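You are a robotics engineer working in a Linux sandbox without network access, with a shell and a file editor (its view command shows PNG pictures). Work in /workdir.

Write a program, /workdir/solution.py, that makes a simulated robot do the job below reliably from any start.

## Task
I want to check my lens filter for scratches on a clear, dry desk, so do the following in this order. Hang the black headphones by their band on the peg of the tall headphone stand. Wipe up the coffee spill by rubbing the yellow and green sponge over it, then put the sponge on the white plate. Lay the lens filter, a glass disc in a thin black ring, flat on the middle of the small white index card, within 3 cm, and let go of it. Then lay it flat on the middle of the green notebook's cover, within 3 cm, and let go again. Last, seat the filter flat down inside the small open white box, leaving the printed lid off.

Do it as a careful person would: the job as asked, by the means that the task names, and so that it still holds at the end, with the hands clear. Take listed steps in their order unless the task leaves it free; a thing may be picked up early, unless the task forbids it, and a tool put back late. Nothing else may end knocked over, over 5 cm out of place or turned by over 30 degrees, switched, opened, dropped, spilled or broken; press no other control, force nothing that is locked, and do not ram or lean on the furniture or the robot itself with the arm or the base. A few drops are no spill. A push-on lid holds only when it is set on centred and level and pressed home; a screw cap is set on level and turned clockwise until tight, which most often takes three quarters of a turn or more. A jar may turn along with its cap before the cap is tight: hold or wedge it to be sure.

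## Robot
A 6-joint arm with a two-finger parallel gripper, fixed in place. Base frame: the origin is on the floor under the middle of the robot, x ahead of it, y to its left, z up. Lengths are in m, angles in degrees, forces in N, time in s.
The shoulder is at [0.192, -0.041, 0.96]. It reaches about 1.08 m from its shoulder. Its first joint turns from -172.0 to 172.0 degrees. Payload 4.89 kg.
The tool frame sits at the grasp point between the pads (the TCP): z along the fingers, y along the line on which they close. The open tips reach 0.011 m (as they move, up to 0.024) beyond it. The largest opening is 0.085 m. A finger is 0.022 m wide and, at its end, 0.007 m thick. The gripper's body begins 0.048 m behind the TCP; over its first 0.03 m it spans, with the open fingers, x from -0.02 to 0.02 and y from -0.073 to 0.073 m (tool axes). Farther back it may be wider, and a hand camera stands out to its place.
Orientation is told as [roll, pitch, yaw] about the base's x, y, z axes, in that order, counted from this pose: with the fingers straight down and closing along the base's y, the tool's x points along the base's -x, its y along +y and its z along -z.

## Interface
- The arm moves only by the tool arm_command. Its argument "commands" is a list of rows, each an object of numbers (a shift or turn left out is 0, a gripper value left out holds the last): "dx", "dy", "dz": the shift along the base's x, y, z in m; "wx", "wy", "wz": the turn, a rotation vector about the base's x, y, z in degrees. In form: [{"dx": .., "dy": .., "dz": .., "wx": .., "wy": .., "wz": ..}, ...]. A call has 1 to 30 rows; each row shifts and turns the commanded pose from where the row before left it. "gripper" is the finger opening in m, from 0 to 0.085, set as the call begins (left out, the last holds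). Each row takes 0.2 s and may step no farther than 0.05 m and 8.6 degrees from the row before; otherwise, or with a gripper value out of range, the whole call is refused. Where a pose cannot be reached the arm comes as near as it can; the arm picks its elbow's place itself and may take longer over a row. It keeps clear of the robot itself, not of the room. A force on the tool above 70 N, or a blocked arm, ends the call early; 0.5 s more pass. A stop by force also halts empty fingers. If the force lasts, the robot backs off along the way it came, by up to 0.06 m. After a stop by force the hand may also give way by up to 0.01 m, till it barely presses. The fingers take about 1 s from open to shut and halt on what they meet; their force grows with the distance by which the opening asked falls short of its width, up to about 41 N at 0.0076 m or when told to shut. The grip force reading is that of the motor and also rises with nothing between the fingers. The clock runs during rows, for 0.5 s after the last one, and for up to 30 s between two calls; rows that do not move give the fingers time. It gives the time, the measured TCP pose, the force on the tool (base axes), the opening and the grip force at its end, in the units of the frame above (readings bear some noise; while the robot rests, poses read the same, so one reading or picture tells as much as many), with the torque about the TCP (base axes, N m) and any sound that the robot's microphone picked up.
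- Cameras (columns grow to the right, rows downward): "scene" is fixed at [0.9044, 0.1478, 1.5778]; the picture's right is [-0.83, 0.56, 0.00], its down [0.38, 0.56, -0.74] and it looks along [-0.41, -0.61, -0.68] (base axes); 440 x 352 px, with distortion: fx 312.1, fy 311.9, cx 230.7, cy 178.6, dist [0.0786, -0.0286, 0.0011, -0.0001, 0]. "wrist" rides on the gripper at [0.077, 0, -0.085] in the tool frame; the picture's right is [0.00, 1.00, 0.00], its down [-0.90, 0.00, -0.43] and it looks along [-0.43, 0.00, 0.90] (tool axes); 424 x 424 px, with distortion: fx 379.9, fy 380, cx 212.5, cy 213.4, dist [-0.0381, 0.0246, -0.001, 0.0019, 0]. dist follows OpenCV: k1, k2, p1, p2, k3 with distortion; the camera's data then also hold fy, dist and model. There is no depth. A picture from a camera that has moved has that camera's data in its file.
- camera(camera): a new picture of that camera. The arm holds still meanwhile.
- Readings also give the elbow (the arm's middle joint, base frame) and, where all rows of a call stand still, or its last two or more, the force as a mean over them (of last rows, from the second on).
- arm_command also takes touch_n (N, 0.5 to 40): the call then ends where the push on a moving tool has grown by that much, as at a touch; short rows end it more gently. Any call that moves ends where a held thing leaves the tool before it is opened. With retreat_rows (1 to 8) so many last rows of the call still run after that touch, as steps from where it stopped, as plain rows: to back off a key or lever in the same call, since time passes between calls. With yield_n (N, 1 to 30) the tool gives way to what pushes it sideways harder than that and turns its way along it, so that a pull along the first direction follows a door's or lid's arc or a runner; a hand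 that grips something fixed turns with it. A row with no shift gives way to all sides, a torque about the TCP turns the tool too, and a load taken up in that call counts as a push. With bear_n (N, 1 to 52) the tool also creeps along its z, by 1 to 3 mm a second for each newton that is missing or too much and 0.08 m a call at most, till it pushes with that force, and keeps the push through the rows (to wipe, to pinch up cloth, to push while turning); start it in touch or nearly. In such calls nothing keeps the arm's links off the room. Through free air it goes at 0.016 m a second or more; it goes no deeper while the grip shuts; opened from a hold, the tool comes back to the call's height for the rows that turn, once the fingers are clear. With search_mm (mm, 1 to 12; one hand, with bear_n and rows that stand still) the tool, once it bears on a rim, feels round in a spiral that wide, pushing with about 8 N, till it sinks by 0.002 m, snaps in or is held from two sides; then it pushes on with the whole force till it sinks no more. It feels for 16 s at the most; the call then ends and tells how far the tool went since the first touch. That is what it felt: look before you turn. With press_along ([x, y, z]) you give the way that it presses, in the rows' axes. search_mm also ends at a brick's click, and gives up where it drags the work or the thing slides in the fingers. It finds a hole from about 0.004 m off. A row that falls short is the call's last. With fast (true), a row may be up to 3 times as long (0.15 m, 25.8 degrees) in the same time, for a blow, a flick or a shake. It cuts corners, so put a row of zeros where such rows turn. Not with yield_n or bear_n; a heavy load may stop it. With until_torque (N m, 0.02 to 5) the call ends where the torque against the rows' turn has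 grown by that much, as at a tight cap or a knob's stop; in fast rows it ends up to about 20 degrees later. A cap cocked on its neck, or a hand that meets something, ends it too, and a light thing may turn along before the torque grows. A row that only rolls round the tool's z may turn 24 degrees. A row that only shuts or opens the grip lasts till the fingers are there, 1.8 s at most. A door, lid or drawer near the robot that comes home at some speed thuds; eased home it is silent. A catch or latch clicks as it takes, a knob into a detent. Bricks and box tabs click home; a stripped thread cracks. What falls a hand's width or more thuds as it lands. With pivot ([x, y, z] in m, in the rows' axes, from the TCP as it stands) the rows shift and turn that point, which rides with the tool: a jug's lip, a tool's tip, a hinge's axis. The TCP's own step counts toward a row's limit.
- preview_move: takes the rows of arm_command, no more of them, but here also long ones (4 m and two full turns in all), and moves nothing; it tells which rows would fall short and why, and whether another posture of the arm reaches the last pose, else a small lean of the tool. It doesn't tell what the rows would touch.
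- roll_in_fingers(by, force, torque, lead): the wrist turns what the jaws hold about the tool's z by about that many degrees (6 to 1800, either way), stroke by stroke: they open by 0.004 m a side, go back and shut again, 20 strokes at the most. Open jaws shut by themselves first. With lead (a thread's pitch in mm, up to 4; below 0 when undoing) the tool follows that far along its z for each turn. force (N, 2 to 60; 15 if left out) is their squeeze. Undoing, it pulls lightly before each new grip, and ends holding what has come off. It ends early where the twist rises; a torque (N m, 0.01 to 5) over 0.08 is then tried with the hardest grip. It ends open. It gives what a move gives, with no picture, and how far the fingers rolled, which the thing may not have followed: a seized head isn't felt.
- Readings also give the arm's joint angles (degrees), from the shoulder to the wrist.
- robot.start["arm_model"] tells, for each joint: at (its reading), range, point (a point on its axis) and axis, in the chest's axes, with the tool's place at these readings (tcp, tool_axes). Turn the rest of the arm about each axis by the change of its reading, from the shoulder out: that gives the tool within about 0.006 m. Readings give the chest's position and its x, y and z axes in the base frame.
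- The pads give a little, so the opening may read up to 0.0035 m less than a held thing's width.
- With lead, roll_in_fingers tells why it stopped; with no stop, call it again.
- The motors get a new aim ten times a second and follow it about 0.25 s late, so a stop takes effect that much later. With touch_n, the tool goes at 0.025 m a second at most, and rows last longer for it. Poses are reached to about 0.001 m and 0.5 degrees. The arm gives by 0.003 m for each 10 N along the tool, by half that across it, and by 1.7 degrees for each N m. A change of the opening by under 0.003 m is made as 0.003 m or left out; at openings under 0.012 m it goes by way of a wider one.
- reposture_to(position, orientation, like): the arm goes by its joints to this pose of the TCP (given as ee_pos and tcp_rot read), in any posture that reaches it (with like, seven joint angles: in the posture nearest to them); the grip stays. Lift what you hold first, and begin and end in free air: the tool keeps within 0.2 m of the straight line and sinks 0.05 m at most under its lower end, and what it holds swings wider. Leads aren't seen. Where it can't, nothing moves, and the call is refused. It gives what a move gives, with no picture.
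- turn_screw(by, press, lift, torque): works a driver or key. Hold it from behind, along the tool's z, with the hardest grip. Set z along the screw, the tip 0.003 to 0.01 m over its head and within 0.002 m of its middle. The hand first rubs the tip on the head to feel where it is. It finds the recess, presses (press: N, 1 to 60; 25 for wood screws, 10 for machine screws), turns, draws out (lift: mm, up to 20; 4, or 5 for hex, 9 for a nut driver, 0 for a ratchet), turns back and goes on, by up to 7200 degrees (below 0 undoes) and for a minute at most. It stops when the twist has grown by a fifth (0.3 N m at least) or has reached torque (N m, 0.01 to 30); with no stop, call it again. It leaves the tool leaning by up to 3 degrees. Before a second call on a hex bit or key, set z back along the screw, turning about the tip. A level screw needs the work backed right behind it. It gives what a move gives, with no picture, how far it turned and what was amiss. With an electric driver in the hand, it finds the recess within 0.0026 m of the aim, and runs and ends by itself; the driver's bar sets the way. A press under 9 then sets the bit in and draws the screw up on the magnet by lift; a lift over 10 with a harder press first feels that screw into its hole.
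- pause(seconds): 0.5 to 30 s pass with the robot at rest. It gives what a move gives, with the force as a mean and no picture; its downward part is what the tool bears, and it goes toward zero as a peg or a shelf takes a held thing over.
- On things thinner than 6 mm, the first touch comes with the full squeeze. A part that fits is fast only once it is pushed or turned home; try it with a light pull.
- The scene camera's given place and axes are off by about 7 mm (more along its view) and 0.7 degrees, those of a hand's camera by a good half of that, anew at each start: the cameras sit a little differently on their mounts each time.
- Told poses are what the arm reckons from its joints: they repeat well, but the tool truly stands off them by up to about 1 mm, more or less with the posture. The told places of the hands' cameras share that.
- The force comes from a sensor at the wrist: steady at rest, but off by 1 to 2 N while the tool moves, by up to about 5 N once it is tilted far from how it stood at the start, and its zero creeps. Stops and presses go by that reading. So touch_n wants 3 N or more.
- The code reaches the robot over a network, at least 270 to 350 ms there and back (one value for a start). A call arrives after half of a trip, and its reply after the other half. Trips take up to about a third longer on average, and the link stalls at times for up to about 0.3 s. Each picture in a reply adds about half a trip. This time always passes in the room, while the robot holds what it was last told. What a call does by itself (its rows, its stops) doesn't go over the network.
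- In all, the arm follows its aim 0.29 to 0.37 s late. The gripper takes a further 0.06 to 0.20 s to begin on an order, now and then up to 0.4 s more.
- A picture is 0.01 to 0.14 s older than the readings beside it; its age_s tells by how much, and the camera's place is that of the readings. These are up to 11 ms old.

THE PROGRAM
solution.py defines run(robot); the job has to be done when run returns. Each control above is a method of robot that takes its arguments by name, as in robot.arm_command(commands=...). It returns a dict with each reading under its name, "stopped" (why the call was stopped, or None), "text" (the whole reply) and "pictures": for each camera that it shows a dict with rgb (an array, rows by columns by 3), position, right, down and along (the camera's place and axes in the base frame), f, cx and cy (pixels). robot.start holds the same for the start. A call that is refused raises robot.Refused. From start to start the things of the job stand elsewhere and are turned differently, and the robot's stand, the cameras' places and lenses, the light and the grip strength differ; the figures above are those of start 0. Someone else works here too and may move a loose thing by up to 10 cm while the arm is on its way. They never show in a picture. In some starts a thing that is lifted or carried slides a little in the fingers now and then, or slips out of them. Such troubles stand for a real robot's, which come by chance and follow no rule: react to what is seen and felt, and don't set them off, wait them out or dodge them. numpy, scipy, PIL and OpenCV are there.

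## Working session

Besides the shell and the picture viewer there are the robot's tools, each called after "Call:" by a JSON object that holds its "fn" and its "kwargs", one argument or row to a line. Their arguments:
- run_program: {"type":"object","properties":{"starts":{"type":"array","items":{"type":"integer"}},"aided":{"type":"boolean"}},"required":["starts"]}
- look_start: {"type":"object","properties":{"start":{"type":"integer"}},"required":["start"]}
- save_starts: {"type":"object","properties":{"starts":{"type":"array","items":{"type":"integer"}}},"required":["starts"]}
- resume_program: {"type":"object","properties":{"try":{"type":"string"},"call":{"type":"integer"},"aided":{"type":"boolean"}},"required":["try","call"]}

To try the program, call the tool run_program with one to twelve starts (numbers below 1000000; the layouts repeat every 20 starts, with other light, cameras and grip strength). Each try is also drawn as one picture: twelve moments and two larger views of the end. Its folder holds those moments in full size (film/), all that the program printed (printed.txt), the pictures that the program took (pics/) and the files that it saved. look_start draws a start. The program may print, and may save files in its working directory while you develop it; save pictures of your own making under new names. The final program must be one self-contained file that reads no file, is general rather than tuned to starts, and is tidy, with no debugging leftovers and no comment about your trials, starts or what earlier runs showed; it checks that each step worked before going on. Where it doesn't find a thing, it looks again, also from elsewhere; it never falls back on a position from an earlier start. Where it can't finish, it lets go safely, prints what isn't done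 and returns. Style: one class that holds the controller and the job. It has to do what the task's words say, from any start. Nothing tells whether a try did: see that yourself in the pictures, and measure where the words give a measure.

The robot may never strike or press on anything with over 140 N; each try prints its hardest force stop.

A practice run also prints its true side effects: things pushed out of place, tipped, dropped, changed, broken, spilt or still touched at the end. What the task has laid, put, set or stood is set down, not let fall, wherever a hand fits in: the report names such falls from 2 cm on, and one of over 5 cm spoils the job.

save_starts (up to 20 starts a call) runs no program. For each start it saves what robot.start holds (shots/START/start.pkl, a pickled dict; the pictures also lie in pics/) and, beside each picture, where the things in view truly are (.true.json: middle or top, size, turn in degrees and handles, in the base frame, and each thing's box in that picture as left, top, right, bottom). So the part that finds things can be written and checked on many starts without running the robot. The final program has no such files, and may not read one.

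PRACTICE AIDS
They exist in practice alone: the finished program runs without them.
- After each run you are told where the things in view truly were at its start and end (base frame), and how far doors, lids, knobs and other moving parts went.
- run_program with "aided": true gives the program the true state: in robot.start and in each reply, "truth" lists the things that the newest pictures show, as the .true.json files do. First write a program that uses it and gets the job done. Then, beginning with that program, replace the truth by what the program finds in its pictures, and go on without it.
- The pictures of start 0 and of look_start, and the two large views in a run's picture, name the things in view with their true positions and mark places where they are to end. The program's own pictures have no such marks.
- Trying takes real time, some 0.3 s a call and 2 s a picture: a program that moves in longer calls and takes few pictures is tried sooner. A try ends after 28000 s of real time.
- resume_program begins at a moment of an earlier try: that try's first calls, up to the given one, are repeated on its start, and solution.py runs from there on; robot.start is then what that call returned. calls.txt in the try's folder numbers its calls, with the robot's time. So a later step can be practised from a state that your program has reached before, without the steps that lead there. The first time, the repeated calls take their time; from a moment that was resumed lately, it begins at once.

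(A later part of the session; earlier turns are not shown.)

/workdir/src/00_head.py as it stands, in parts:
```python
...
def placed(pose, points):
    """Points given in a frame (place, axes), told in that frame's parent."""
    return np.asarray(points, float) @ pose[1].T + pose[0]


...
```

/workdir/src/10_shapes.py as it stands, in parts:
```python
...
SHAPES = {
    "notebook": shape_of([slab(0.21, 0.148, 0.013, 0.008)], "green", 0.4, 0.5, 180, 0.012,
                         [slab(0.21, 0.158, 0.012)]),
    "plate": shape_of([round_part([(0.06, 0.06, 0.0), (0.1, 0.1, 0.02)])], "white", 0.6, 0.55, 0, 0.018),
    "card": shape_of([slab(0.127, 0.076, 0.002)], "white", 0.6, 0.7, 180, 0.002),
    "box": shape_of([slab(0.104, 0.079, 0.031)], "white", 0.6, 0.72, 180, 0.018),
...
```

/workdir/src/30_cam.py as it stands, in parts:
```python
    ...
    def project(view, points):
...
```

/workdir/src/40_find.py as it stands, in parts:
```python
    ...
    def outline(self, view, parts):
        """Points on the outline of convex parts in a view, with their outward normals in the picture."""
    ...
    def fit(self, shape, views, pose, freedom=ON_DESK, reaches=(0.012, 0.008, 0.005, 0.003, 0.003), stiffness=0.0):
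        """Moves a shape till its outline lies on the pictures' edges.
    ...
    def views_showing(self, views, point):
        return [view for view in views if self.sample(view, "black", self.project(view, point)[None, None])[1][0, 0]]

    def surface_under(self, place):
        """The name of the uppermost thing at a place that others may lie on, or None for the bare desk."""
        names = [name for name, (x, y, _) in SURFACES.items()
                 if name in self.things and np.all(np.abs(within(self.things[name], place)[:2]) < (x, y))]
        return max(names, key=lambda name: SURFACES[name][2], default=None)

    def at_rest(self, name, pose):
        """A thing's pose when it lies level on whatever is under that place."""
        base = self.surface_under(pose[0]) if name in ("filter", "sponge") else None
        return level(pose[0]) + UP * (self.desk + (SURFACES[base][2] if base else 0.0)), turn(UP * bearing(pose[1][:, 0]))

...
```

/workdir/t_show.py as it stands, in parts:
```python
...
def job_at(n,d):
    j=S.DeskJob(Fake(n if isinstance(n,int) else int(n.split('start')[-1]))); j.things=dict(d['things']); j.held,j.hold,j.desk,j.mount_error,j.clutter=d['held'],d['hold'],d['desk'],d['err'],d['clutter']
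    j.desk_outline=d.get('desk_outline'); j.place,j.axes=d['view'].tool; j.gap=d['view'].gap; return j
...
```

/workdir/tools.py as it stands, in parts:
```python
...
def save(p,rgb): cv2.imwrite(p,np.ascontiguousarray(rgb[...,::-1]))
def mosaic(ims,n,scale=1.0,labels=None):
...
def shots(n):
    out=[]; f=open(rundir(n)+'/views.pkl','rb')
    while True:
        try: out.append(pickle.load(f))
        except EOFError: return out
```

```bash
cd /workdir; cat t_show.py; ls runs/014_start1 runs/014_start1/film; awk '/take_sponge|plan_wip|rub|coffee/{f=1} f' runs/014_start1/log.txt | cut -c1-190 | head -130
```

```text
import sys; from tools import *; import solution as S
from fake import Fake
def job_at(n,d):
    j=S.DeskJob(Fake(n if isinstance(n,int) else int(n.split('start')[-1]))); j.things=dict(d['things']); j.held,j.hold,j.desk,j.mount_error,j.clutter=d['held'],d['hold'],d['desk'],d['err'],d['clutter']
    j.desk_outline=d.get('desk_outline'); j.place,j.axes=d['view'].tool; j.gap=d['view'].gap; return j
def overlay(j,v,names=None):
    im=v.rgb.copy()
    for name,pose in j.things.items():
        if name==j.held: pose=S.compose(v.tool,j.hold)
        if names and name not in names: continue
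        P,_=j.outline(v,[S.placed(pose,p) for p in S.SHAPES[name].parts])
        for x in j.project(v,P)[::2]: cv2.circle(im,(int(round(x[0])),int(round(x[1]))),1,(255,0,255),-1)
    return im
if __name__=='__main__':
    ims=[];L=[]; plain='-p' in sys.argv; A=[a for a in sys.argv[1:] if a[0]!='-']
    for a in A:
        n,idx=a.split(':'); n=int(n) if n.isdigit() else '/workdir/runs/'+n; D=shots(n)
        for i in idx.split(','):
            for k in (range(int(i.split('..')[0]),int(i.split('..')[1])+1) if '..' in i else [int(i)]):
                d=D[k]; j=job_at(n,d); ims.append(d['view'].rgb if plain else overlay(j,d['view'])); L.append(f'{str(n)[-4:]}:{k%len(D)}')
    cols=4 if len(ims)<=12 else 5
    save('tmp/a.png',mosaic(ims,cols,0.8 if cols==4 else 0.64,L))
runs/014_start1:
calls.txt
film
film.png
log.txt
pics
printed.txt
solution.py
views.pkl

runs/014_start1/film:
00_0s.png
01_21s.png
02_66s.png
03_97s.png
04_118s.png
05_145s.png
06_184s.png
07_221s.png
08_263s.png
09_310s.png
10_366s.png
11_415s.png
117.8 travel<line_up<take_sponge<wipe_spill 21 {'gripper': 0.085} p [ 0.7928 -0.0445  0.906 ] F [0.0, 0.2, 0.1] gap 0.0853 0.1 q [-14  37  75 112  89  66]  
PIC 18 line_up<take_sponge<wipe_spill<<lambda><work
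  notice sponge 0.0009 [ 0.7931 -0.0441  0.7615] 100
120.2 grip<take<take_sponge<wipe_spill<<lambda> 4 {'gripper': 0.08} p [ 0.7925 -0.0448  0.9061] F [-0.2, 0.2, 0.3] gap 0.0805 0.1 q [-14  37  75 113  89  66]  
121.6 take<take_sponge<wipe_spill<<lambda> 2  p [ 0.7935 -0.044   0.8552] F [0.0, 0.0, 0.2] gap 0.0805 0.1 q [-13  40  77 118  90  66]  
125.3 take<take_sponge<wipe_spill<<lambda> 7 {'touch_n': 7} p [ 0.7925 -0.0443  0.7855] F [0.0, 1.0, 0.5] gap 0.0805 0.0 q [-13  45  80 125  90  66]  
127.8 grip<close_on<take<take_sponge<wipe_spill 4 {'gripper': 0.04} p [ 0.7932 -0.0444  0.7875] F [-1.0, 0.1, 5.8] gap 0.042 8.8 q [-13  45  80 125  90  66]  
129.7 take<take_sponge<wipe_spill 5  p [ 0.7925 -0.0443  0.825 ] F [0.0, 0.3, -0.8] gap 0.0415 7.3 q [-14  42  79 121  90  66]  
133.0 travel<rub<wipe_spill<<lambda> 9  p [ 0.6976 -0.171   0.8278] F [0.4, 1.0, -0.6] gap 0.0415 7.3 q [-26  34  94 128  89  73]  
134.4 rub<wipe_spill<<lambda> 2  p [ 0.6975 -0.1706  0.8022] F [0.5, 0.8, 0.3] gap 0.0415 7.9 q [-26  36  94 131  89  73]  
136.3 lower<rub<wipe_spill 9 {'touch_n': 3.0} p [ 0.6979 -0.1708  0.7905] F [0.1, 1.1, 0.7] gap 0.0415 7.5 q [-26  37  95 132  89  73] STOP stopped in row 5: the force on the tool changed by
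137.8 rub<wipe_spill<<lambda><work<run 3 {'bear_n': 6.0, 'press_along': [0.0, 0.0, -1.0]} p [ 0.6974 -0.1709  0.7885] F [-0.1, 1.0, 3.5] gap 0.0415 8.2 q [-26  37  95 132  89  73]  
183.8 rub<wipe_spill<<lambda><work 197 {'bear_n': 6.0, 'press_along': [0.0, 0.0, -1.0]} p [ 0.6971 -0.1726  0.784 ] F [-3.5, -2.4, 6.3] gap 0.042 9.2 q [-26  38  95 132  90  73]  
185.8 rub<wipe_spill<<lambda> 5  p [ 0.6972 -0.1711  0.8216] F [0.1, 0.6, -0.5] gap 0.0415 7.7 q [-26  34  94 128  90  73]  
188.6 travel<look_at<coffee_left 9  p [ 0.6319 -0.2164  1.0268] F [0.5, 0.8, -1.2] gap 0.0415 7.6 q [-35  11  97 117  85  77]  
PIC 19 look_at<coffee_left<wipe_spill<<lambda>
191.7 travel<look_at<coffee_left 8  p [ 0.597  -0.3461  0.9774] F [-0.7, 0.9, -2.8] gap 0.0415 7.6 q [-56  25  85  95  60  64]  
PIC 20 look_at<coffee_left<wipe_spill<<lambda>
195.8 travel<look_at<find 13  p [ 0.7907 -0.3212  1.0252] F [-0.3, 1.7, -1.3] gap 0.0415 7.4 q [-35  38  58 103  83 136]  
PIC 21 look_at<find<put_sponge_on_plate<work
  notice plate 0.0033 [ 0.8541 -0.3128  0.7615] -1
202.3 travel<put_sponge_on_plate<work<run 25  p [ 0.8546 -0.312   0.844 ] F [-0.3, 0.5, 1.1] gap 0.0415 7.9 q [-30  58  45 104  89  30]  
203.6 put_sponge_on_plate<work<run 2  p [ 0.8547 -0.312   0.8193] F [0.3, 0.6, -0.4] gap 0.0415 7.7 q [-30  59  46 106  89  29]  
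206.2 lower<put_sponge_on_plate<work 12 {'touch_n': 3.0} p [ 0.8548 -0.3119  0.795 ] F [-0.1, 0.8, 0.6] gap 0.0415 8.5 q [-30  61  47 109  89  29] STOP stopped in row 9: the force on the too
208.6 grip<let_go<lay_down<put_sponge_on_plate<work 4 {'gripper': 0.08} p [ 0.8548 -0.3119  0.7952] F [0.1, 0.9, -0.2] gap 0.0808 0.1 q [-30  61  47 109  89  29]  
211.3 lay_down<put_sponge_on_plate<work 9  p [ 0.8542 -0.3119  0.8944] F [0.7, 0.6, 0.0] gap 0.0808 0.0 q [-30  56  41  98  89  29]  
214.0 travel<look_at<find 8  p [ 0.8381 -0.353   1.0152] F [0.0, 0.3, -1.3] gap 0.0808 0.2 q [-39  61  15  70  70  71]  
PIC 22 look_at<find<put_sponge_on_plate<work
  notice plate 0.001 [ 0.8534 -0.3128  0.7615] -2
215.9 travel<look_at<find 2  p [ 0.8394 -0.3504  0.9621] F [-0.5, 0.5, -0.5] gap 0.0808 0.1 q [-38  58  29  81  70  72]  
PIC 23 look_at<find<put_sponge_on_plate<work
  notice sponge 0.003 [ 0.8565 -0.3135  0.7675] 120
220.6 travel<look_at<find 16  p [ 0.4617 -0.6178  0.9545] F [-0.1, 1.6, -2.1] gap 0.0808 0.0 q [-73  37  68  98  70  68]  
PIC 24 look_at<find<free_place_on<move_filter
  notice card 0.0011 [ 0.4949 -0.5935  0.7615] 45
222.8 travel<move_lead<free_place_on<move_filter 4 {'gripper': 0.028} p [ 0.4931 -0.5927  0.8273] F [-0.4, 0.3, 0.7] gap 0.0275 0.1 q [-64  42  78 121  89  62]  
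224.1 move_lead<free_place_on<move_filter 2  p [ 0.4927 -0.5924  0.7986] F [0.3, -0.1, 0.7] gap 0.0275 0.1 q [-64  44  79 124  89  62]  
226.1 lower<move_lead<free_place_on 5 {'touch_n': 3.0} p [ 0.4927 -0.5922  0.7862] F [0.3, 0.7, 0.8] gap 0.0275 0.1 q [-64  45  80 125  89  62] STOP stopped in row 5: the force on the tool c
227.2 move_lead<free_place_on<move_filter 1  p [ 0.4929 -0.5923  0.7883] F [0.0, 0.2, 0.2] gap 0.0275 0.1 q [-64  45  80 125  89  62]  
229.4 grip<move_lead<free_place_on<move_filter<<lambda> 4 {'gripper': 0.0} p [ 0.4929 -0.5923  0.7885] F [-0.2, 0.1, 0.7] gap 0.0013 41.0 q [-64  45  80 125  89  62]  
234.0 move_lead<free_place_on<move_filter<<lambda> 16 {'touch_n': 6} p [ 0.5287 -0.6201  0.7965] F [0.4, 1.2, -1.3] gap 0.0013 40.4 q [-67  45  94 166  75  62]  
236.2 grip<move_lead<free_place_on<move_filter<<lambda> 4 {'gripper': 0.018} p [ 0.5287 -0.62    0.7965] F [0.2, 1.1, -0.9] gap 0.0185 0.1 q [-67  45  94 166  75  62]  
237.9 move_lead<free_place_on<move_filter 4  p [ 0.5046 -0.6022  0.848 ] F [0.6, 1.6, -2.6] gap 0.0185 0.0 q [-68  37  98 162  74  61]  
240.3 travel<look_at<find 6  p [ 0.4603 -0.6191  0.9552] F [-0.9, 1.0, -1.5] gap 0.0185 0.1 q [-74  37  68  97  70  68]  
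PIC 25 look_at<find<free_place_on<move_filter
  notice card 0.0005 [ 0.4949 -0.5932  0.7615] 45
242.7 travel<look_at<find 5  p [ 0.2702 -0.6137  0.9153] F [-0.6, 1.3, -1.2] gap 0.0185 0.1 q [-90  27  89 109  71  65]  
PIC 26 look_at<find<take_filter<move_filter
  search filter None
  notice filter None [ 0.3092 -0.5976  0.7615] 0
245.7 travel<look_at<find 7  p [ 0.1763 -0.7502  1.0054] F [-0.7, 1.6, -4.1] gap 0.0185 0.0 q [-101   63   14   39   58   79]  
PIC 27 look_at<find<take_filter<move_filter
  search filter (0.75, 1.0, array([ 0.31 , -0.599,  0.762]))
  notice filter 0.0015 [ 0.3095 -0.5988  0.7615] -1
248.9 travel<line_up<take_filter<move_filter 9 {'gripper': 0.085} p [ 0.3099 -0.5987  0.8858] F [0.1, 0.8, -0.3] gap 0.0853 0.1 q [-79  28  93 121  89  81]  
PIC 28 line_up<take_filter<move_filter<<lambda><work
  search filter (0.79, 1.0, array([ 0.31 , -0.598,  0.762]))
  notice filter 0.0012 [ 0.3102 -0.5985  0.7615] -1
251.6 grip<take_filter<move_filter<<lambda><work 4 {'gripper': 0.075} p [ 0.3097 -0.5989  0.8857] F [0.3, 0.5, 0.1] gap 0.0752 0.0 q [-79  28  93 121  90  81]  
252.9 take_filter<move_filter<<lambda><work 2  p [ 0.3106 -0.5987  0.8302] F [0.3, 1.0, 0.7] gap 0.0752 0.1 q [-79  32  96 128  89  82]  
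255.5 take_filter<move_filter<<lambda><work 5 {'touch_n': 5} p [ 0.3106 -0.599   0.788 ] F [0.1, 0.6, 0.2] gap 0.0752 0.0 q [-79  36  97 133  90  82]  
257.5 lower<take_filter<move_filter 6 {'touch_n': 3.0} p [ 0.3105 -0.5987  0.7749] F [-0.5, 0.3, 1.0] gap 0.0752 0.1 q [-79  37  97 135  90  82] STOP stopped in row 6: the force on the tool 
258.6 take_filter<move_filter<<lambda> 1  p [ 0.3106 -0.5987  0.7802] F [0.3, 0.3, 0.2] gap 0.0752 0.0 q [-79  37  97 134  90  82]  
260.8 grip<close_on<take_filter<move_filter<<lambda> 4 {'gripper': 0.055} p [ 0.3106 -0.5987  0.7801] F [0.0, 0.4, 0.6] gap 0.0587 18.7 q [-79  37  97 134  90  82]  
262.9 take_filter<move_filter<<lambda> 6  p [ 0.3104 -0.5985  0.8249] F [-0.1, -0.3, -0.4] gap 0.0587 18.9 q [-79  33  96 129  90  82]  
267.9 travel<lay_filter<move_filter<<lambda> 20  p [ 0.4954 -0.593   0.8339] F [0.1, 0.3, 0.4] gap 0.0585 18.6 q [-64  42  78 120  89  11]  
PIC 29 lay_filter<move_filter<<lambda><work<run
  fit lay_filter 1.0 0.67 shift [-0.2 -0.3  0. ] turn [ 0.   0.  -0.2]
  fit centre_hold 0.98 0.68 shift [ 0.8 -0.8  0. ] turn [0. 0. 0.]
269.7 lay_filter<move_filter<<lambda><work 2  p [ 0.4946 -0.5945  0.8223] F [0.1, 0.0, 0.8] gap 0.0585 18.4 q [-64  43  78 121  90   8]  
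271.8 lay_filter<move_filter<<lambda><work 5 {'touch_n': 4} p [ 0.4941 -0.5933  0.7939] F [0.0, 0.8, 0.0] gap 0.0585 18.1 q [-64  45  80 125  90   9]  
273.6 lower<lay_filter<move_filter 5 {'touch_n': 3.0} p [ 0.4941 -0.5936  0.785 ] F [0.8, 0.6, 0.4] gap 0.0585 18.7 q [-64  45  80 126  90   9] STOP stopped in row 5: the force on the tool c
275.7 grip<let_go<lay_down<lay_filter<move_filter 4 {'gripper': 0.075} p [ 0.4941 -0.5936  0.785 ] F [0.6, 0.7, 0.4] gap 0.0755 0.1 q [-64  45  80 126  90   9]  
278.4 lay_down<lay_filter<move_filter 9  p [ 0.4938 -0.5922  0.8852] F [0.7, 0.4, -0.3] gap 0.0755 0.0 q [-64  38  76 115  90   9]  
281.6 travel<look_at<find 11  p [ 0.4605 -0.6187  0.9541] F [-0.1, 0.6, -1.9] gap 0.0755 0.0 q [-74  37  67  97  70  68]  
PIC 30 look_at<find<move_filter<<lambda>
  notice card 0.0004 [ 0.4947 -0.5934  0.7615] 45
  notice filter 0.0013 [ 0.495  -0.5945  0.7635] 86
284.7 travel<look_at<find 7  p [ 0.4804 -0.3721  0.9552] F [-0.9, 0.8, -0.9] gap 0.0755 0.0 q [-63  14 101 107  71  62]  
PIC 31 look_at<find<free_place_on<move_filter
  notice notebook 0.0013 [ 0.5061 -0.3389  0.7615] 28
287.6 travel<look_at<find 7  p [ 0.4603 -0.6198  0.9166] F [-0.5, 0.8, -1.5] gap 0.0755 0.1 q [-74  39  70 102  70  68]  
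PIC 32 look_at<find<take_filter<move_filter
  notice filter 0.0002 [ 0.4951 -0.5944  0.7635] 85
291.2 travel<line_up<take_filter<move_filter 11 {'gripper': 0.085} p [ 0.4962 -0.5941  0.8878] F [-0.9, -0.3, 0.8] gap 0.0853 0.0 q [-64  38  75 114  89   5]  
PIC 33 line_up<take_filter<move_filter<<lambda><work
  notice filter 0.0007 [ 0.4952 -0.5947  0.7635] 86
293.6 grip<take_filter<move_filter<<lambda><work 4 {'gripper': 0.075} p [ 0.496  -0.5941  0.8879] F [-1.0, -0.3, 0.8] gap 0.0752 0.1 q [-64  38  75 114  89   5]  
294.9 take_filter<move_filter<<lambda><work 2  p [ 0.4953 -0.5951  0.8326] F [0.1, 0.3, 1.1] gap 0.0752 0.0 q [-64  42  77 120  89   4]  
297.6 take_filter<move_filter<<lambda><work 5 {'touch_n': 5} p [ 0.4953 -0.5943  0.7906] F [0.9, 1.0, -0.1] gap 0.0752 0.1 q [-64  45  79 125  89   4]  
299.7 lower<take_filter<move_filter 6 {'touch_n': 3.0} p [ 0.4953 -0.5942  0.7775] F [-0.2, 0.0, 1.7] gap 0.0755 0.2 q [-64  46  79 126  90   4] STOP stopped in row 6: the force on the tool 
300.8 take_filter<move_filter<<lambda> 1  p [ 0.4955 -0.5939  0.7826] F [-0.4, 0.5, -0.4] gap 0.0752 0.0 q [-64  46  79 126  89   4]  
302.9 grip<close_on<take_filter<move_filter<<lambda> 4 {'gripper': 0.055} p [ 0.4955 -0.594   0.7825] F [-0.4, 0.3, -0.2] gap 0.0592 19.1 q [-64  46  79 125  89   4]  
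305.1 take_filter<move_filter<<lambda> 6  p [ 0.4952 -0.594   0.8272] F [0.1, -0.1, -0.6] gap 0.0592 19.4 q [-64  42  78 121  89   4]  
308.6 travel<lay_filter<move_filter<<lambda> 13  p [ 0.5061 -0.3384  0.8443] F [0.6, 0.3, -0.4] gap 0.0592 19.7 q [-51  21 111 132  90   4]  
PIC 34 lay_filter<move_filter<<lambda><work<run
  fit lay_filter 0.89 0.35 shift [-0.8  0.8  0. ] turn [ 0.  0. -0.]
  fit centre_hold 0.99 0.69 shift [-0.4 -1.5 -0. ] turn [0. 0. 0.]
310.4 lay_filter<move_filter<<lambda><work 2  p [ 0.5037 -0.3376  0.8343] F [0.5, 0.6, 0.1] gap 0.0592 19.2 q [-51  22 112 135  89   3]  
312.6 lay_filter<move_filter<<lambda><work 6 {'touch_n': 4} p [ 0.5038 -0.3377  0.8038] F [0.4, 0.4, 0.3] gap 0.0592 19.4 q [-51  25 113 139  90   3]  
314.4 lower<lay_filter<move_filter 5 {'touch_n': 3.0} p [ 0.504  -0.3377  0.7931] F [-0.1, 0.6, 0.9] gap 0.0592 18.3 q [-51  27 113 140  90   3] STOP stopped in row 5: the force on the tool 
316.5 grip<let_go<lay_down<lay_filter<move_filter 4 {'gripper': 0.075} p [ 0.504  -0.3377  0.7931] F [0.0, 1.0, 0.6] gap 0.0752 0.0 q [-51  27 113 140  90   3]  
319.2 lay_down<lay_filter<move_filter 9  p [ 0.5035 -0.3373  0.893 ] F [0.2, 0.9, -0.8] gap 0.0752 0.0 q [-51  17 109 126  90   3]  
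321.0 travel<look_at<find 4  p [ 0.521  -0.3774  0.9551] F [0.1, 0.1, -0.8] gap 0.0752 0.1 q [-54  26  81  88  85  12]  
PIC 35 look_at<find<move_filter<<lambda>
  notice notebook 0.0013 [ 0.5063 -0.3387  0.7615] 28
  search filter None
  notice filter None [ 0.5054 -0.3386  0.7745] 100
322.8 travel<look_at<find 1  p [ 0.5225 -0.3777  0.9278] F [0.9, 0.1, -0.4] gap 0.0752 0.0 q [-54  28  83  91  85  12]  
PIC 36 look_at<find<move_filter<<lambda>
  search filter None
  notice filter None [ 0.5054 -0.3386  0.7745] 100
325.8 travel<look_at<find 8  p [ 0.4074 -0.5341  1.0049] F [0.1, 0.5, -5.0] gap 0.0752 0.1 q [-79  45  50  45  63   8]  
PIC 37 look_at<find<move_filter<<lambda>
  search filter None
  notice filter None [ 0.5054 -0.3386  0.7745] 100
328.6 travel<look_at<find 6  p [ 0.2572 -0.3749  1.0801] F [-0.5, 1.3, -4.6] gap 0.0752 0.0 q [-103   -4  107   68   53   -1]  
PIC 38 look_at<find<move_filter<<lambda>
  notice filter 0.0022 [ 0.5036 -0.3382  0.7745] 101
331.8 travel<look_at<find 9  p [ 0.417  -0.5643  0.9551] F [0.3, 0.4, -1.3] gap 0.0752 0.1 q [-71  36  65  82  85  13]  
PIC 39 look_at<find<free_place_on<move_filter
  notice box 0.0013 [ 0.4143 -0.5227  0.7615] 132
334.5 travel<look_at<find 6  p [ 0.5199 -0.3761  0.9287] F [-1.3, -0.5, 0.2] gap 0.0752 0.1 q [-54  28  83  91  85  12]  
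PIC 40 look_at<find<take_filter<move_filter
  search filter None
  notice filter None [ 0.5036 -0.3382  0.7745] 101
337.5 travel<look_at<find 8  p [ 0.4057 -0.5332  1.0037] F [-0.5, 1.2, -5.4] gap 0.0752 0.0 q [-79  45  51  45  63   8]  
PIC 41 look_at<find<take_filter<move_filter
  search filter None
  notice filter None [ 0.5036 -0.3382  0.7745] 101
```

View /workdir/runs/014_start1/film.png

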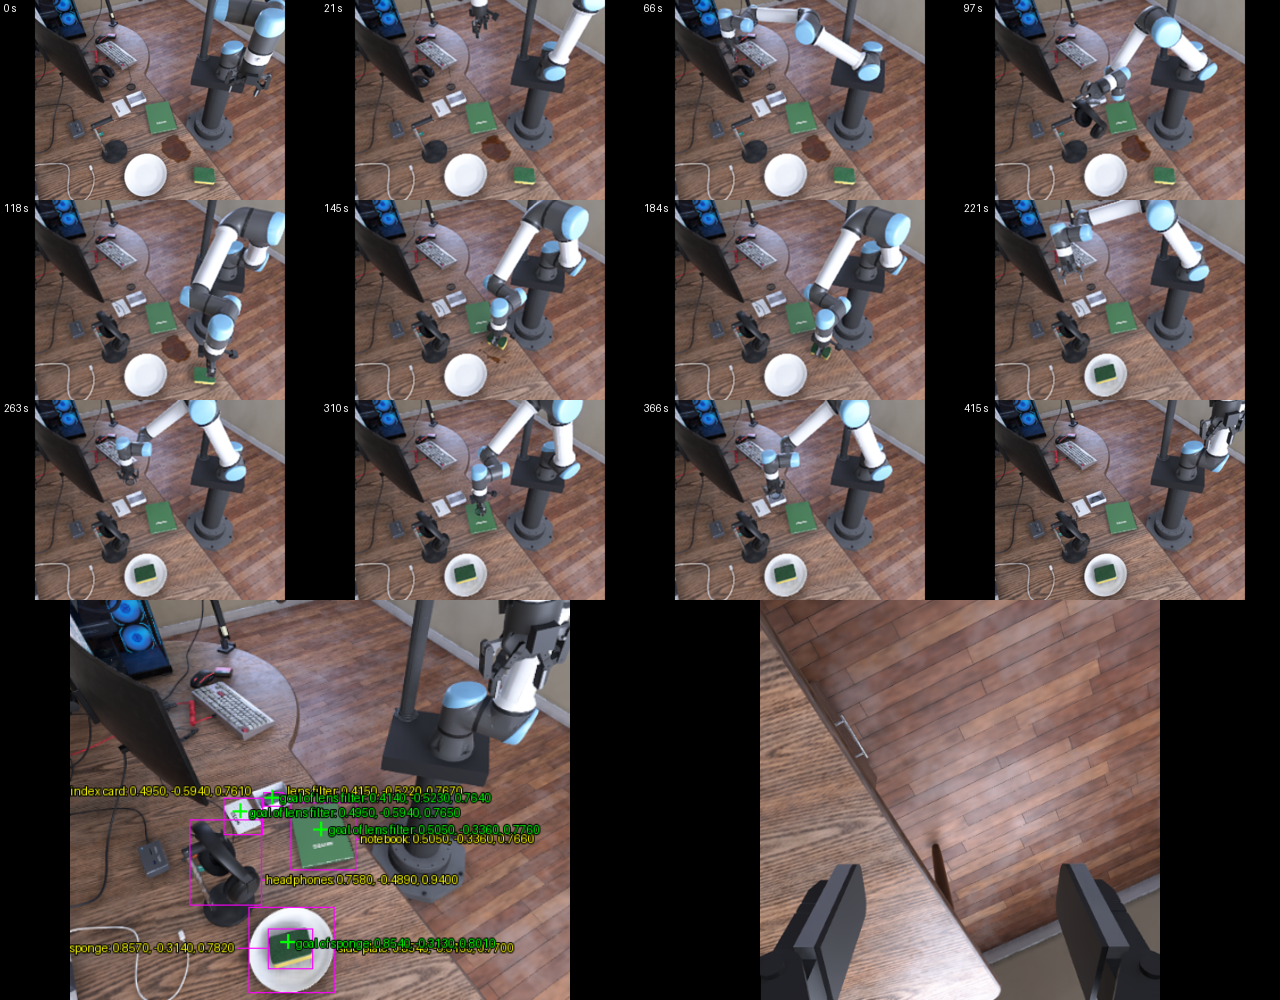

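```bash
cd /workdir; cat > t_fil.py <<'E'
import sys; from tools import *; import solution as S; from t_show import job_at
# crops round the true filter in all pictures after the sponge
def crops(n, pick=None):
    D=shots(n); out=[]
    for k,d in enumerate(D):
        if 'filter' not in d['who'] or not d['truth']: continue
        if 'lay_filter' in d['who'] : continue
        t=[x for x in d['truth'] if 'lens filter' in str(x.get('name'))]
        if not t: continue
        j=job_at(n,d); p=np.array(t[0]['middle']); px=j.project(d['view'],p)
        if not (20<px[0]<404 and 20<px[1]<404): continue
        r=int(380*0.05/np.linalg.norm(p-d['view'].place))
        im=cv2.getRectSubPix(d['view'].rgb,(2*r,2*r),(float(px[0]),float(px[1]))); out.append((f'{n}:{k}',cv2.resize(im,(160,160),interpolation=cv2.INTER_CUBIC)))
    return out
if __name__=='__main__':
    C=sum([crops(int(a)) for a in sys.argv[1:]],[])
    save('tmp/a.png',mosaic([c[1] for c in C][:56],8,1.0,[c[0] for c in C][:56]))
E
python - <<'E'
from tools import *
D=shots(1); print(D[26]['truth'][:3])
E
python t_fil.py 1 7 2 10; cat tools.py
```

```text
[{'name': 'headphones', 'centre': [0.758, -0.489, 0.94], 'size': [0.218, 0.187, 0.085], 'yaw': -128.0, 'tilt': 94, 'foot_top_z': [0.794, 1.086]}, {'name': 'headphone stand', 'top': [0.775, -0.506, 1.036], 'size': [0.022, 0.072], 'yaw': -135.0}, {'name': 'sponge', 'centre': [0.857, -0.314, 0.782], 'corners': [[0.905, -0.337, 0.795], [0.86, -0.26, 0.795], [0.808, -0.29, 0.795], [0.853, -0.367, 0.795]], 'top_z': 0.798}]
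import pickle, json, numpy as np, cv2
def load(s):
    st=pickle.load(open(f'/workdir/shots/{s}/start.pkl','rb'))
    tr=json.load(open(f'/workdir/shots/{s}/pics/000_scene.true.json'))['things']
    return st,{t['name']:t for t in tr}
def save(p,rgb): cv2.imwrite(p,np.ascontiguousarray(rgb[...,::-1]))
def mosaic(ims,n,scale=1.0,labels=None):
    out=[]
    for i,im in enumerate(ims):
        im=cv2.resize(im,None,fx=scale,fy=scale,interpolation=cv2.INTER_CUBIC if scale>1 else cv2.INTER_AREA)
        im=np.ascontiguousarray(im)
        if labels is not None: cv2.putText(im,str(labels[i]),(4,18),0,0.6,(255,255,0),2)
        out.append(im)
    H=max(i.shape[0] for i in out);W=max(i.shape[1] for i in out)
    m=np.zeros((H*((len(out)+n-1)//n),W*n,3),np.uint8)
    for i,im in enumerate(out):
        m[H*(i//n):H*(i//n)+im.shape[0],W*(i%n):W*(i%n)+im.shape[1]]=im
    return m
from scipy.spatial.transform import Rotation as Rot
def rz(a): return Rot.from_euler('z',a,degrees=True).as_matrix()
def Kd(p): return np.array([[p['f'],0,p['cx']],[0,p.get('fy',p['f']),p['cy']],[0,0,1.]]),np.array(p['dist'],float)
def camR(p): return np.array([p['right'],p['down'],p['along']],float)
def rays(p,uv):
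    K,d=Kd(p); n=cv2.undistortPoints(np.array(uv,float).reshape(-1,1,2),K,d).reshape(-1,2)
    r=np.c_[n,np.ones(len(n))]@camR(p); return r/np.linalg.norm(r,axis=1)[:,None]
def proj(p,X):
    X=np.asarray(X,float); c=(X-np.array(p['position']))@camR(p).T; K,d=Kd(p)
    z=np.maximum(c[...,2],1e-3); x=np.clip(c[...,0]/z,-1.3,1.3); y=np.clip(c[...,1]/z,-1.3,1.3); r2=x*x+y*y
    k=1+d[0]*r2+d[1]*r2*r2+d[4]*r2**3
    return np.stack([K[0,0]*(x*k+2*d[2]*x*y+d[3]*(r2+2*x*x))+K[0,2],K[1,1]*(y*k+d[2]*(r2+2*y*y)+2*d[3]*x*y)+K[1,2]],-1)
def tri(obs):
    A=np.zeros((3,3));b=np.zeros(3)
    for o,r in obs:
        M=np.eye(3)-np.outer(r,r);A+=M;b+=M@o
    X=np.linalg.solve(A,b); return X,[float(np.round(np.linalg.norm(np.cross(X-o,r)),4)) for o,r in obs]
def deskframe(s):
    S=load(s%20)[1]['headphone stand']; return np.r_[S.get('top',S.get('centre'))[:2],0],rz(S['yaw'])
def todesk(p,s):
    o,D=deskframe(s); q=dict(p); q['position']=D.T@(np.array(p['position'])-o)
    for k in('right','down','along'): q[k]=D.T@np.array(p[k])
    return q
def ortho(p,x0,x1,y0,y1,z,res):
    xs=np.arange(x0,x1,res);ys=np.arange(y1,y0,-res);X,Y=np.meshgrid(xs,ys)
    uv=proj(p,np.stack([X,Y,np.full_like(X,z)],-1)).astype(np.float32)
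    return cv2.remap(p['rgb'],uv[...,0],uv[...,1],cv2.INTER_CUBIC)
import glob
def survey(n):
    f=sorted(glob.glob(f'/workdir/runs/*_start{n}/survey.pkl'))[-1]
    return pickle.load(open(f,'rb'))
def rundir(n): return sorted(glob.glob(f'/workdir/runs/*_start{n}'),key=lambda d:int(d.split('/')[-1].split('_')[0]))[-1] if isinstance(n,int) else n
def shots(n):
    out=[]; f=open(rundir(n)+'/views.pkl','rb')
    while True:
        try: out.append(pickle.load(f))
        except EOFError: return outTraceback (most recent call last):
  File "/workdir/t_fil.py", line 16, in <module>
    C=sum([crops(int(a)) for a in sys.argv[1:]],[])
           ~~~~~^^^^^^^^
  File "/workdir/t_fil.py", line 10, in crops
    j=job_at(n,d); p=np.array(t[0]['middle']); px=j.project(d['view'],p)
                              ~~~~^^^^^^^^^^
KeyError: 'middle'
```

```bash
cd /workdir; sed -i "s/t\[0\]\['middle'\]/t[0]['centre']/" t_fil.py; python t_fil.py 1 7 2 10
```

```text
(no output)
```

View /workdir/tmp/a.png

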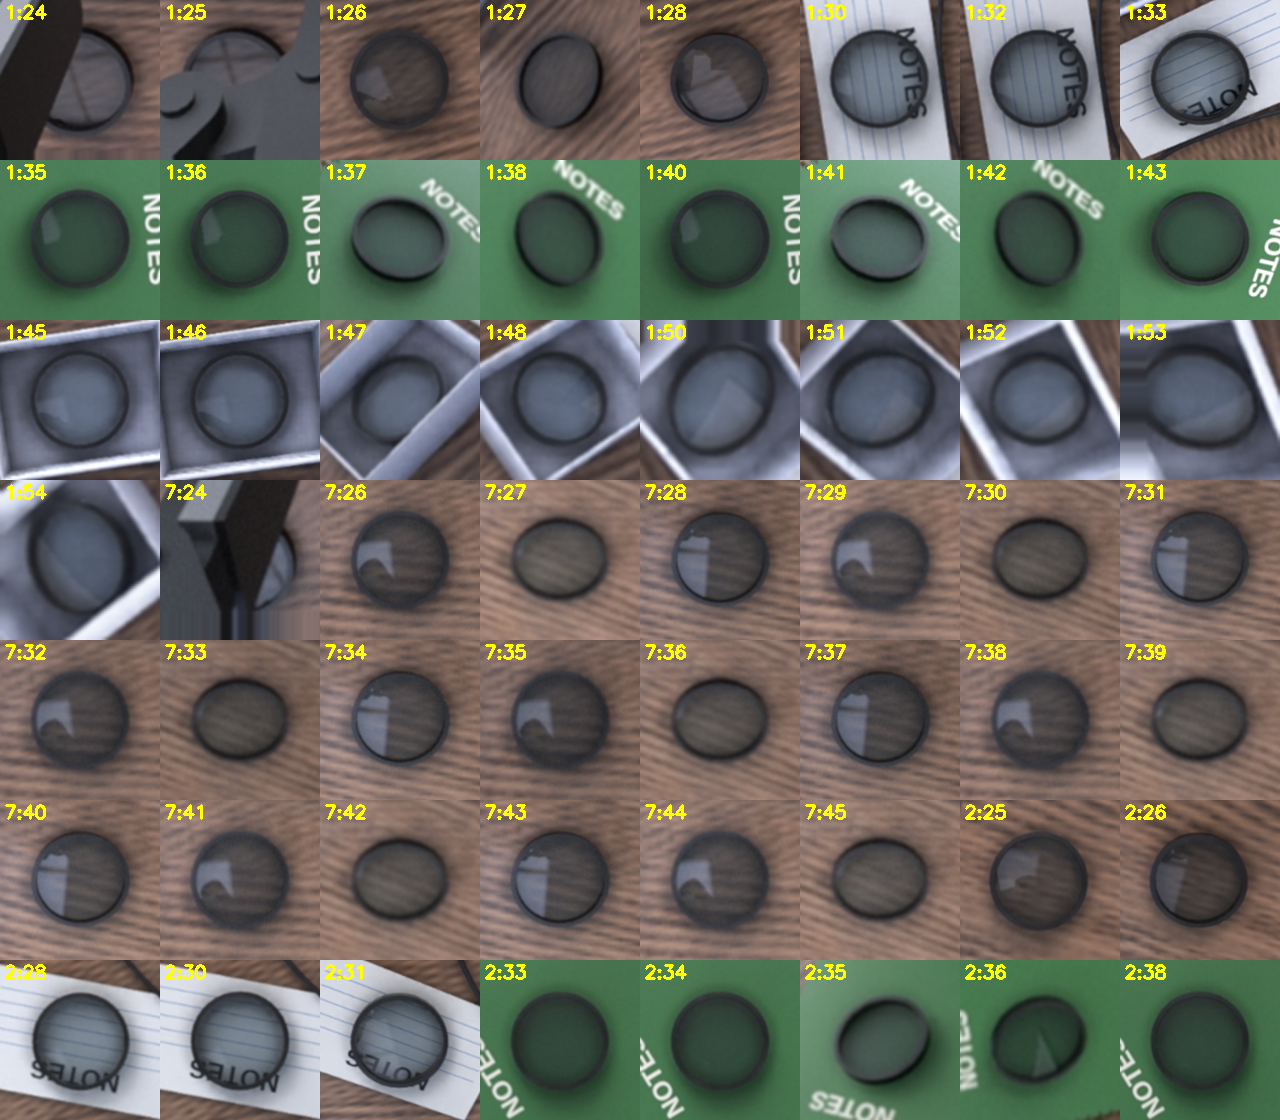

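```bash
cd /workdir; cat > t_ring.py <<'E'
import sys; from tools import *; import solution as S; from t_show import job_at
import collections
R=collections.defaultdict(list)
for n in map(int,sys.argv[1:]):
    for k,d in enumerate(shots(n)):
        if d['held']=='filter' or not d['truth'] or 'filter' not in d['things']: continue
        t=[x for x in d['truth'] if x['name']=='lens filter']
        if not t: continue
        j=job_at(n,d); v=d['view']; p=np.array(t[0]['centre'])
        pose=j.at_rest('filter',(p,np.eye(3))); base=j.surface_under(p)
        if not j.views_showing([v],p): continue
        f=j.fit(S.SHAPES['filter'],[v],pose,reaches=(.004,.003,.003))
        if f.seen<0.9: continue
        P,N=j.outline(v,[S.placed(f.pose,q) for q in S.SHAPES['filter'].parts]); px=j.project(v,P)
        sc=380/np.linalg.norm(p-v.place)
        L=np.log(cv2.GaussianBlur(np.float32(v.rgb),(0,0),.7)+12)
        prof=np.stack([cv2.remap(L,np.float32(px+N*o*sc)[None],None,cv2.INTER_LINEAR)[0] for o in np.arange(-6,7)*0.001])
        R[base].append((n,k,np.linalg.norm(p-v.place),f.support,prof))
for b,r in R.items():
    print(b,len(r))
    for lo,hi in((0,.29),(.29,.9)):
        rr=[x for x in r if lo<x[2]<=hi]
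        if not rr: continue
        prof=np.array([x[4].mean(1) for x in rr]); prof-=prof[:,-1:]
        print(' dist',lo,hi,len(rr),'support',np.round(np.percentile([x[3] for x in rr],[0,25,50,100]),2))
        print(np.round(prof.mean(0).T,2))
        st=np.array([np.percentile(x[4][8:10].mean(0)-x[4][4:6].mean(0),20,axis=0) for x in rr]); print('  20% step min',np.round(st.min(0),2),'med',np.round(np.median(st,0),2))
E
python t_ring.py 1 2 7 10
```

```text
None 28
 dist 0 0.29 13 support [0.61 0.66 0.67 0.84]
[[-0.53 -0.58 -0.71 -0.76 -0.68 -0.62 -0.42 -0.23 -0.16 -0.12 -0.08 -0.03
   0.  ]
 [-0.37 -0.42 -0.55 -0.59 -0.5  -0.47 -0.34 -0.2  -0.15 -0.11 -0.07 -0.03
   0.  ]
 [-0.26 -0.31 -0.43 -0.44 -0.34 -0.34 -0.27 -0.17 -0.14 -0.1  -0.06 -0.03
   0.  ]]
  20% step min [0.34 0.17 0.03] med [0.42 0.28 0.16]
 dist 0.29 0.9 15 support [0.61 0.63 0.91 0.92]
[[-0.57 -0.64 -0.73 -0.78 -0.72 -0.58 -0.39 -0.24 -0.15 -0.1  -0.06 -0.03
   0.  ]
 [-0.42 -0.49 -0.57 -0.63 -0.59 -0.47 -0.33 -0.21 -0.13 -0.09 -0.06 -0.03
   0.  ]
 [-0.32 -0.38 -0.46 -0.51 -0.47 -0.38 -0.26 -0.17 -0.11 -0.08 -0.05 -0.02
   0.  ]]
  20% step min [0.34 0.24 0.13] med [0.4  0.28 0.21]
card 9
 dist 0 0.29 6 support [0.97 0.98 0.98 1.  ]
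[[-0.81 -0.88 -0.96 -1.06 -1.13 -1.02 -0.55 -0.22 -0.15 -0.1  -0.06 -0.03
   0.  ]
 [-0.75 -0.83 -0.92 -1.04 -1.12 -1.01 -0.54 -0.21 -0.13 -0.09 -0.06 -0.03
   0.  ]
 [-0.71 -0.79 -0.89 -1.01 -1.09 -0.99 -0.53 -0.2  -0.12 -0.08 -0.05 -0.02
   0.  ]]
  20% step min [0.78 0.8  0.8 ] med [0.86 0.87 0.86]
 dist 0.29 0.9 3 support [0.96 0.96 0.97 0.98]
[[-0.79 -0.84 -0.9  -1.01 -1.13 -1.01 -0.58 -0.27 -0.17 -0.13 -0.08 -0.04
   0.  ]
 [-0.74 -0.79 -0.86 -0.99 -1.13 -1.02 -0.58 -0.26 -0.17 -0.12 -0.08 -0.04
   0.  ]
 [-0.7  -0.76 -0.83 -0.96 -1.1  -0.99 -0.57 -0.26 -0.16 -0.12 -0.07 -0.04
   0.  ]]
  20% step min [0.79 0.8  0.78] med [0.82 0.84 0.83]
notebook 24
 dist 0 0.29 12 support [0.62 0.64 0.67 0.79]
[[-0.31 -0.33 -0.38 -0.37 -0.29 -0.29 -0.22 -0.14 -0.13 -0.11 -0.07 -0.03
   0.  ]
 [-0.52 -0.57 -0.64 -0.7  -0.67 -0.61 -0.4  -0.2  -0.14 -0.11 -0.08 -0.04
   0.  ]
 [-0.29 -0.32 -0.37 -0.37 -0.3  -0.3  -0.22 -0.14 -0.13 -0.1  -0.07 -0.03
   0.  ]]
  20% step min [-0.04  0.29 -0.02] med [0.04 0.37 0.05]
 dist 0.29 0.9 12 support [0.64 0.88 0.88 0.91]
[[-0.35 -0.45 -0.56 -0.62 -0.56 -0.41 -0.25 -0.15 -0.11 -0.08 -0.06 -0.03
   0.  ]
 [-0.57 -0.67 -0.79 -0.84 -0.74 -0.55 -0.35 -0.21 -0.13 -0.09 -0.06 -0.03
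   0.  ]
 [-0.34 -0.44 -0.55 -0.61 -0.55 -0.4  -0.25 -0.15 -0.1  -0.08 -0.06 -0.03
   0.  ]]
  20% step min [-0.01  0.29  0.02] med [0.24 0.42 0.24]
box 19
 dist 0 0.29 3 support [0.52 0.53 0.54 0.56]
[[-0.14 -0.17 -0.18 -0.29 -0.47 -0.49 -0.34 -0.19 -0.15 -0.13 -0.1  -0.06
   0.  ]
 [-0.11 -0.14 -0.16 -0.29 -0.49 -0.51 -0.35 -0.19 -0.15 -0.13 -0.1  -0.06
   0.  ]
 [-0.12 -0.15 -0.19 -0.33 -0.53 -0.55 -0.38 -0.21 -0.16 -0.14 -0.1  -0.06
   0.  ]]
  20% step min [0.16 0.18 0.24] med [0.26 0.27 0.3 ]
 dist 0.29 0.9 16 support [0.38 0.47 0.54 0.62]
[[-0.3  -0.36 -0.42 -0.48 -0.52 -0.47 -0.37 -0.26 -0.19 -0.14 -0.1  -0.05
   0.  ]
 [-0.27 -0.34 -0.41 -0.48 -0.52 -0.48 -0.37 -0.26 -0.19 -0.14 -0.1  -0.05
   0.  ]
 [-0.27 -0.35 -0.42 -0.49 -0.53 -0.49 -0.38 -0.27 -0.19 -0.14 -0.1  -0.05
   0.  ]]
  20% step min [-0.09 -0.12 -0.13] med [0.17 0.18 0.19]
```

```bash
cd /workdir; for n in 1 2 7 10; do grep -h "PIC.*coffee" runs/014_start$n/log.txt | awk -v n=$n '{printf "%s:%s ", n, $2}'; done > tmp/l.txt; cat tmp/l.txt; python t_show.py -p $(cat tmp/l.txt); grep -h "move_lead" runs/014_start{2,7,10}/log.txt | cut -c1-170; grep -h "centre_hold\|lower<lay_filter\|fit lay_f" runs/014_start{1,2,10}/log.txt | cut -c1-150
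```

```text
1:19 1:20 2:19 2:20 7:19 7:20 10:19 10:20 228.5 travel<move_lead<free_place_on<move_filter 7 {'gripper': 0.028} p [ 0.3733 -0.646   0.8255] F [0.4, -0.6, 0.6] gap 0.028 0.1 q [-74  40  82 122  90  39]  
229.8 move_lead<free_place_on<move_filter 2  p [ 0.3735 -0.646   0.7979] F [-0.2, 0.4, 1.3] gap 0.028 0.1 q [-74  42  83 125  90  39]  
231.7 lower<move_lead<free_place_on 5 {'touch_n': 3.0} p [ 0.3732 -0.6461  0.7863] F [0.8, 0.1, 1.1] gap 0.028 0.4 q [-74  43  83 127  90  39] STOP stopped in row 5: the 
232.8 move_lead<free_place_on<move_filter 1  p [ 0.3732 -0.6463  0.7882] F [0.7, 0.2, -0.1] gap 0.028 0.0 q [-74  43  83 126  90  39]  
234.9 grip<move_lead<free_place_on<move_filter<<lambda> 4 {'gripper': 0.0} p [ 0.3732 -0.6463  0.7883] F [0.7, 0.0, -0.1] gap 0.0019 43.9 q [-74  43  83 126  90  39]  
241.5 move_lead<free_place_on<move_filter<<lambda> 19 {'touch_n': 6} p [ 0.2766 -0.602   0.7985] F [1.3, -0.4, 0.3] gap 0.0019 44.6 q [-82  34  98 133  90  32]  
243.6 grip<move_lead<free_place_on<move_filter<<lambda> 4 {'gripper': 0.018} p [ 0.2766 -0.602   0.7986] F [1.2, -0.5, 0.3] gap 0.0179 0.0 q [-82  34  98 133  90  32]  
245.1 move_lead<free_place_on<move_filter 3  p [ 0.2765 -0.6023  0.8585] F [0.3, -1.2, -0.5] gap 0.0179 0.0 q [-82  29  96 126  90  32]  
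  fit lay_filter 1.0 0.67 shift [-0.2 -0.3  0. ] turn [ 0.   0.  -0.2]
  fit centre_hold 0.98 0.68 shift [ 0.8 -0.8  0. ] turn [0. 0. 0.]
273.6 lower<lay_filter<move_filter 5 {'touch_n': 3.0} p [ 0.4941 -0.5936  0.785 ] F [0.8, 0.6, 0.4] gap 0.0585 18.7 q [-64  45  80 126  90   9] STOP s
  fit lay_filter 0.89 0.35 shift [-0.8  0.8  0. ] turn [ 0.  0. -0.]
  fit centre_hold 0.99 0.69 shift [-0.4 -1.5 -0. ] turn [0. 0. 0.]
314.4 lower<lay_filter<move_filter 5 {'touch_n': 3.0} p [ 0.504  -0.3377  0.7931] F [-0.1, 0.6, 0.9] gap 0.0592 18.3 q [-51  27 113 140  90   3] STOP 
  fit lay_filter 1.0 0.55 shift [-0.   0.4  0. ] turn [0.  0.  0.1]
  fit centre_hold 0.98 0.69 shift [-0.8 -0.1 -0. ] turn [0. 0. 0.]
370.2 lower<lay_filter<move_filter 5 {'touch_n': 3.0} p [ 0.4154 -0.5217  0.7841] F [0.8, 0.7, 0.4] gap 0.06 19.7 q [-68  35 100 135  89  68] STOP sto
  fit lay_filter 0.99 0.63 shift [0.7 0.4 0. ] turn [0.  0.  0.1]
  fit centre_hold 1.0 0.69 shift [-0.7  0.1 -0. ] turn [0. 0. 0.]
243.6 lower<lay_filter<move_filter 5 {'touch_n': 3.0} p [ 0.2747 -0.5896  0.7821] F [0.3, -0.6, 0.3] gap 0.06 29.1 q [-82  34 101 136  89  65] STOP st
  fit lay_filter 0.9 0.26 shift [-0.6 -0.4  0. ] turn [0. 0. 0.]
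  fit centre_hold 0.99 0.69 shift [ 0.5  0.2 -0. ] turn [0. 0. 0.]
283.6 lower<lay_filter<move_filter 5 {'touch_n': 3.0} p [ 0.3959 -0.3893  0.7927] F [0.2, -0.6, -0.2] gap 0.0597 27.4 q [-64  22 121 144  89  67] STOP
  fit lay_filter 1.0 0.55 shift [ 0.4 -0.7  0. ] turn [ 0.   0.  -0.1]
  fit centre_hold 1.0 0.69 shift [-0.7  0.2  0. ] turn [0. 0. 0.]
356.3 lower<lay_filter<move_filter 5 {'touch_n': 3.0} p [ 0.1512 -0.4728  0.7837] F [0.5, -0.1, 1.2] gap 0.0597 27.3 q [-95  21 126 147  89 -27] STOP 
  fit lay_filter 0.98 0.64 shift [0.  0.2 0. ] turn [ 0.  0. -0.]
  fit centre_hold 0.97 0.68 shift [-0.9  0.2  0. ] turn [0. 0. 0.]
248.6 lower<lay_filter<move_filter 5 {'touch_n': 3.0} p [ 0.2917 -0.5348  0.7824] F [0.8, 0.3, 1.7] gap 0.0588 21.2 q [-80  30 109 140  89   2] STOP s
  fit lay_filter 0.93 0.44 shift [3.2 0.3 0. ] turn [ 0.   0.  -0.1]
  fit centre_hold 1.0 0.69 shift [-0.4  1.2  0. ] turn [0. 0. 0.]
288.6 lower<lay_filter<move_filter 5 {'touch_n': 3.0} p [ 0.405  -0.2809  0.7926] F [0.9, 1.2, 2.0] gap 0.0588 20.7 q [-56  16 132 148  90   2] STOP s
  fit lay_filter 1.0 0.56 shift [-0.2  0.   0. ] turn [ 0.  0. -0.]
  fit centre_hold 0.98 0.67 shift [ 0.6 -0.3  0. ] turn [0. 0. 0.]
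341.7 lower<lay_filter<move_filter 5 {'touch_n': 3.0} p [ 0.1932 -0.383   0.7834] F [1.2, 1.1, 3.2] gap 0.0588 20.2 q [-90  13 138 152  89  78] STOP s
```

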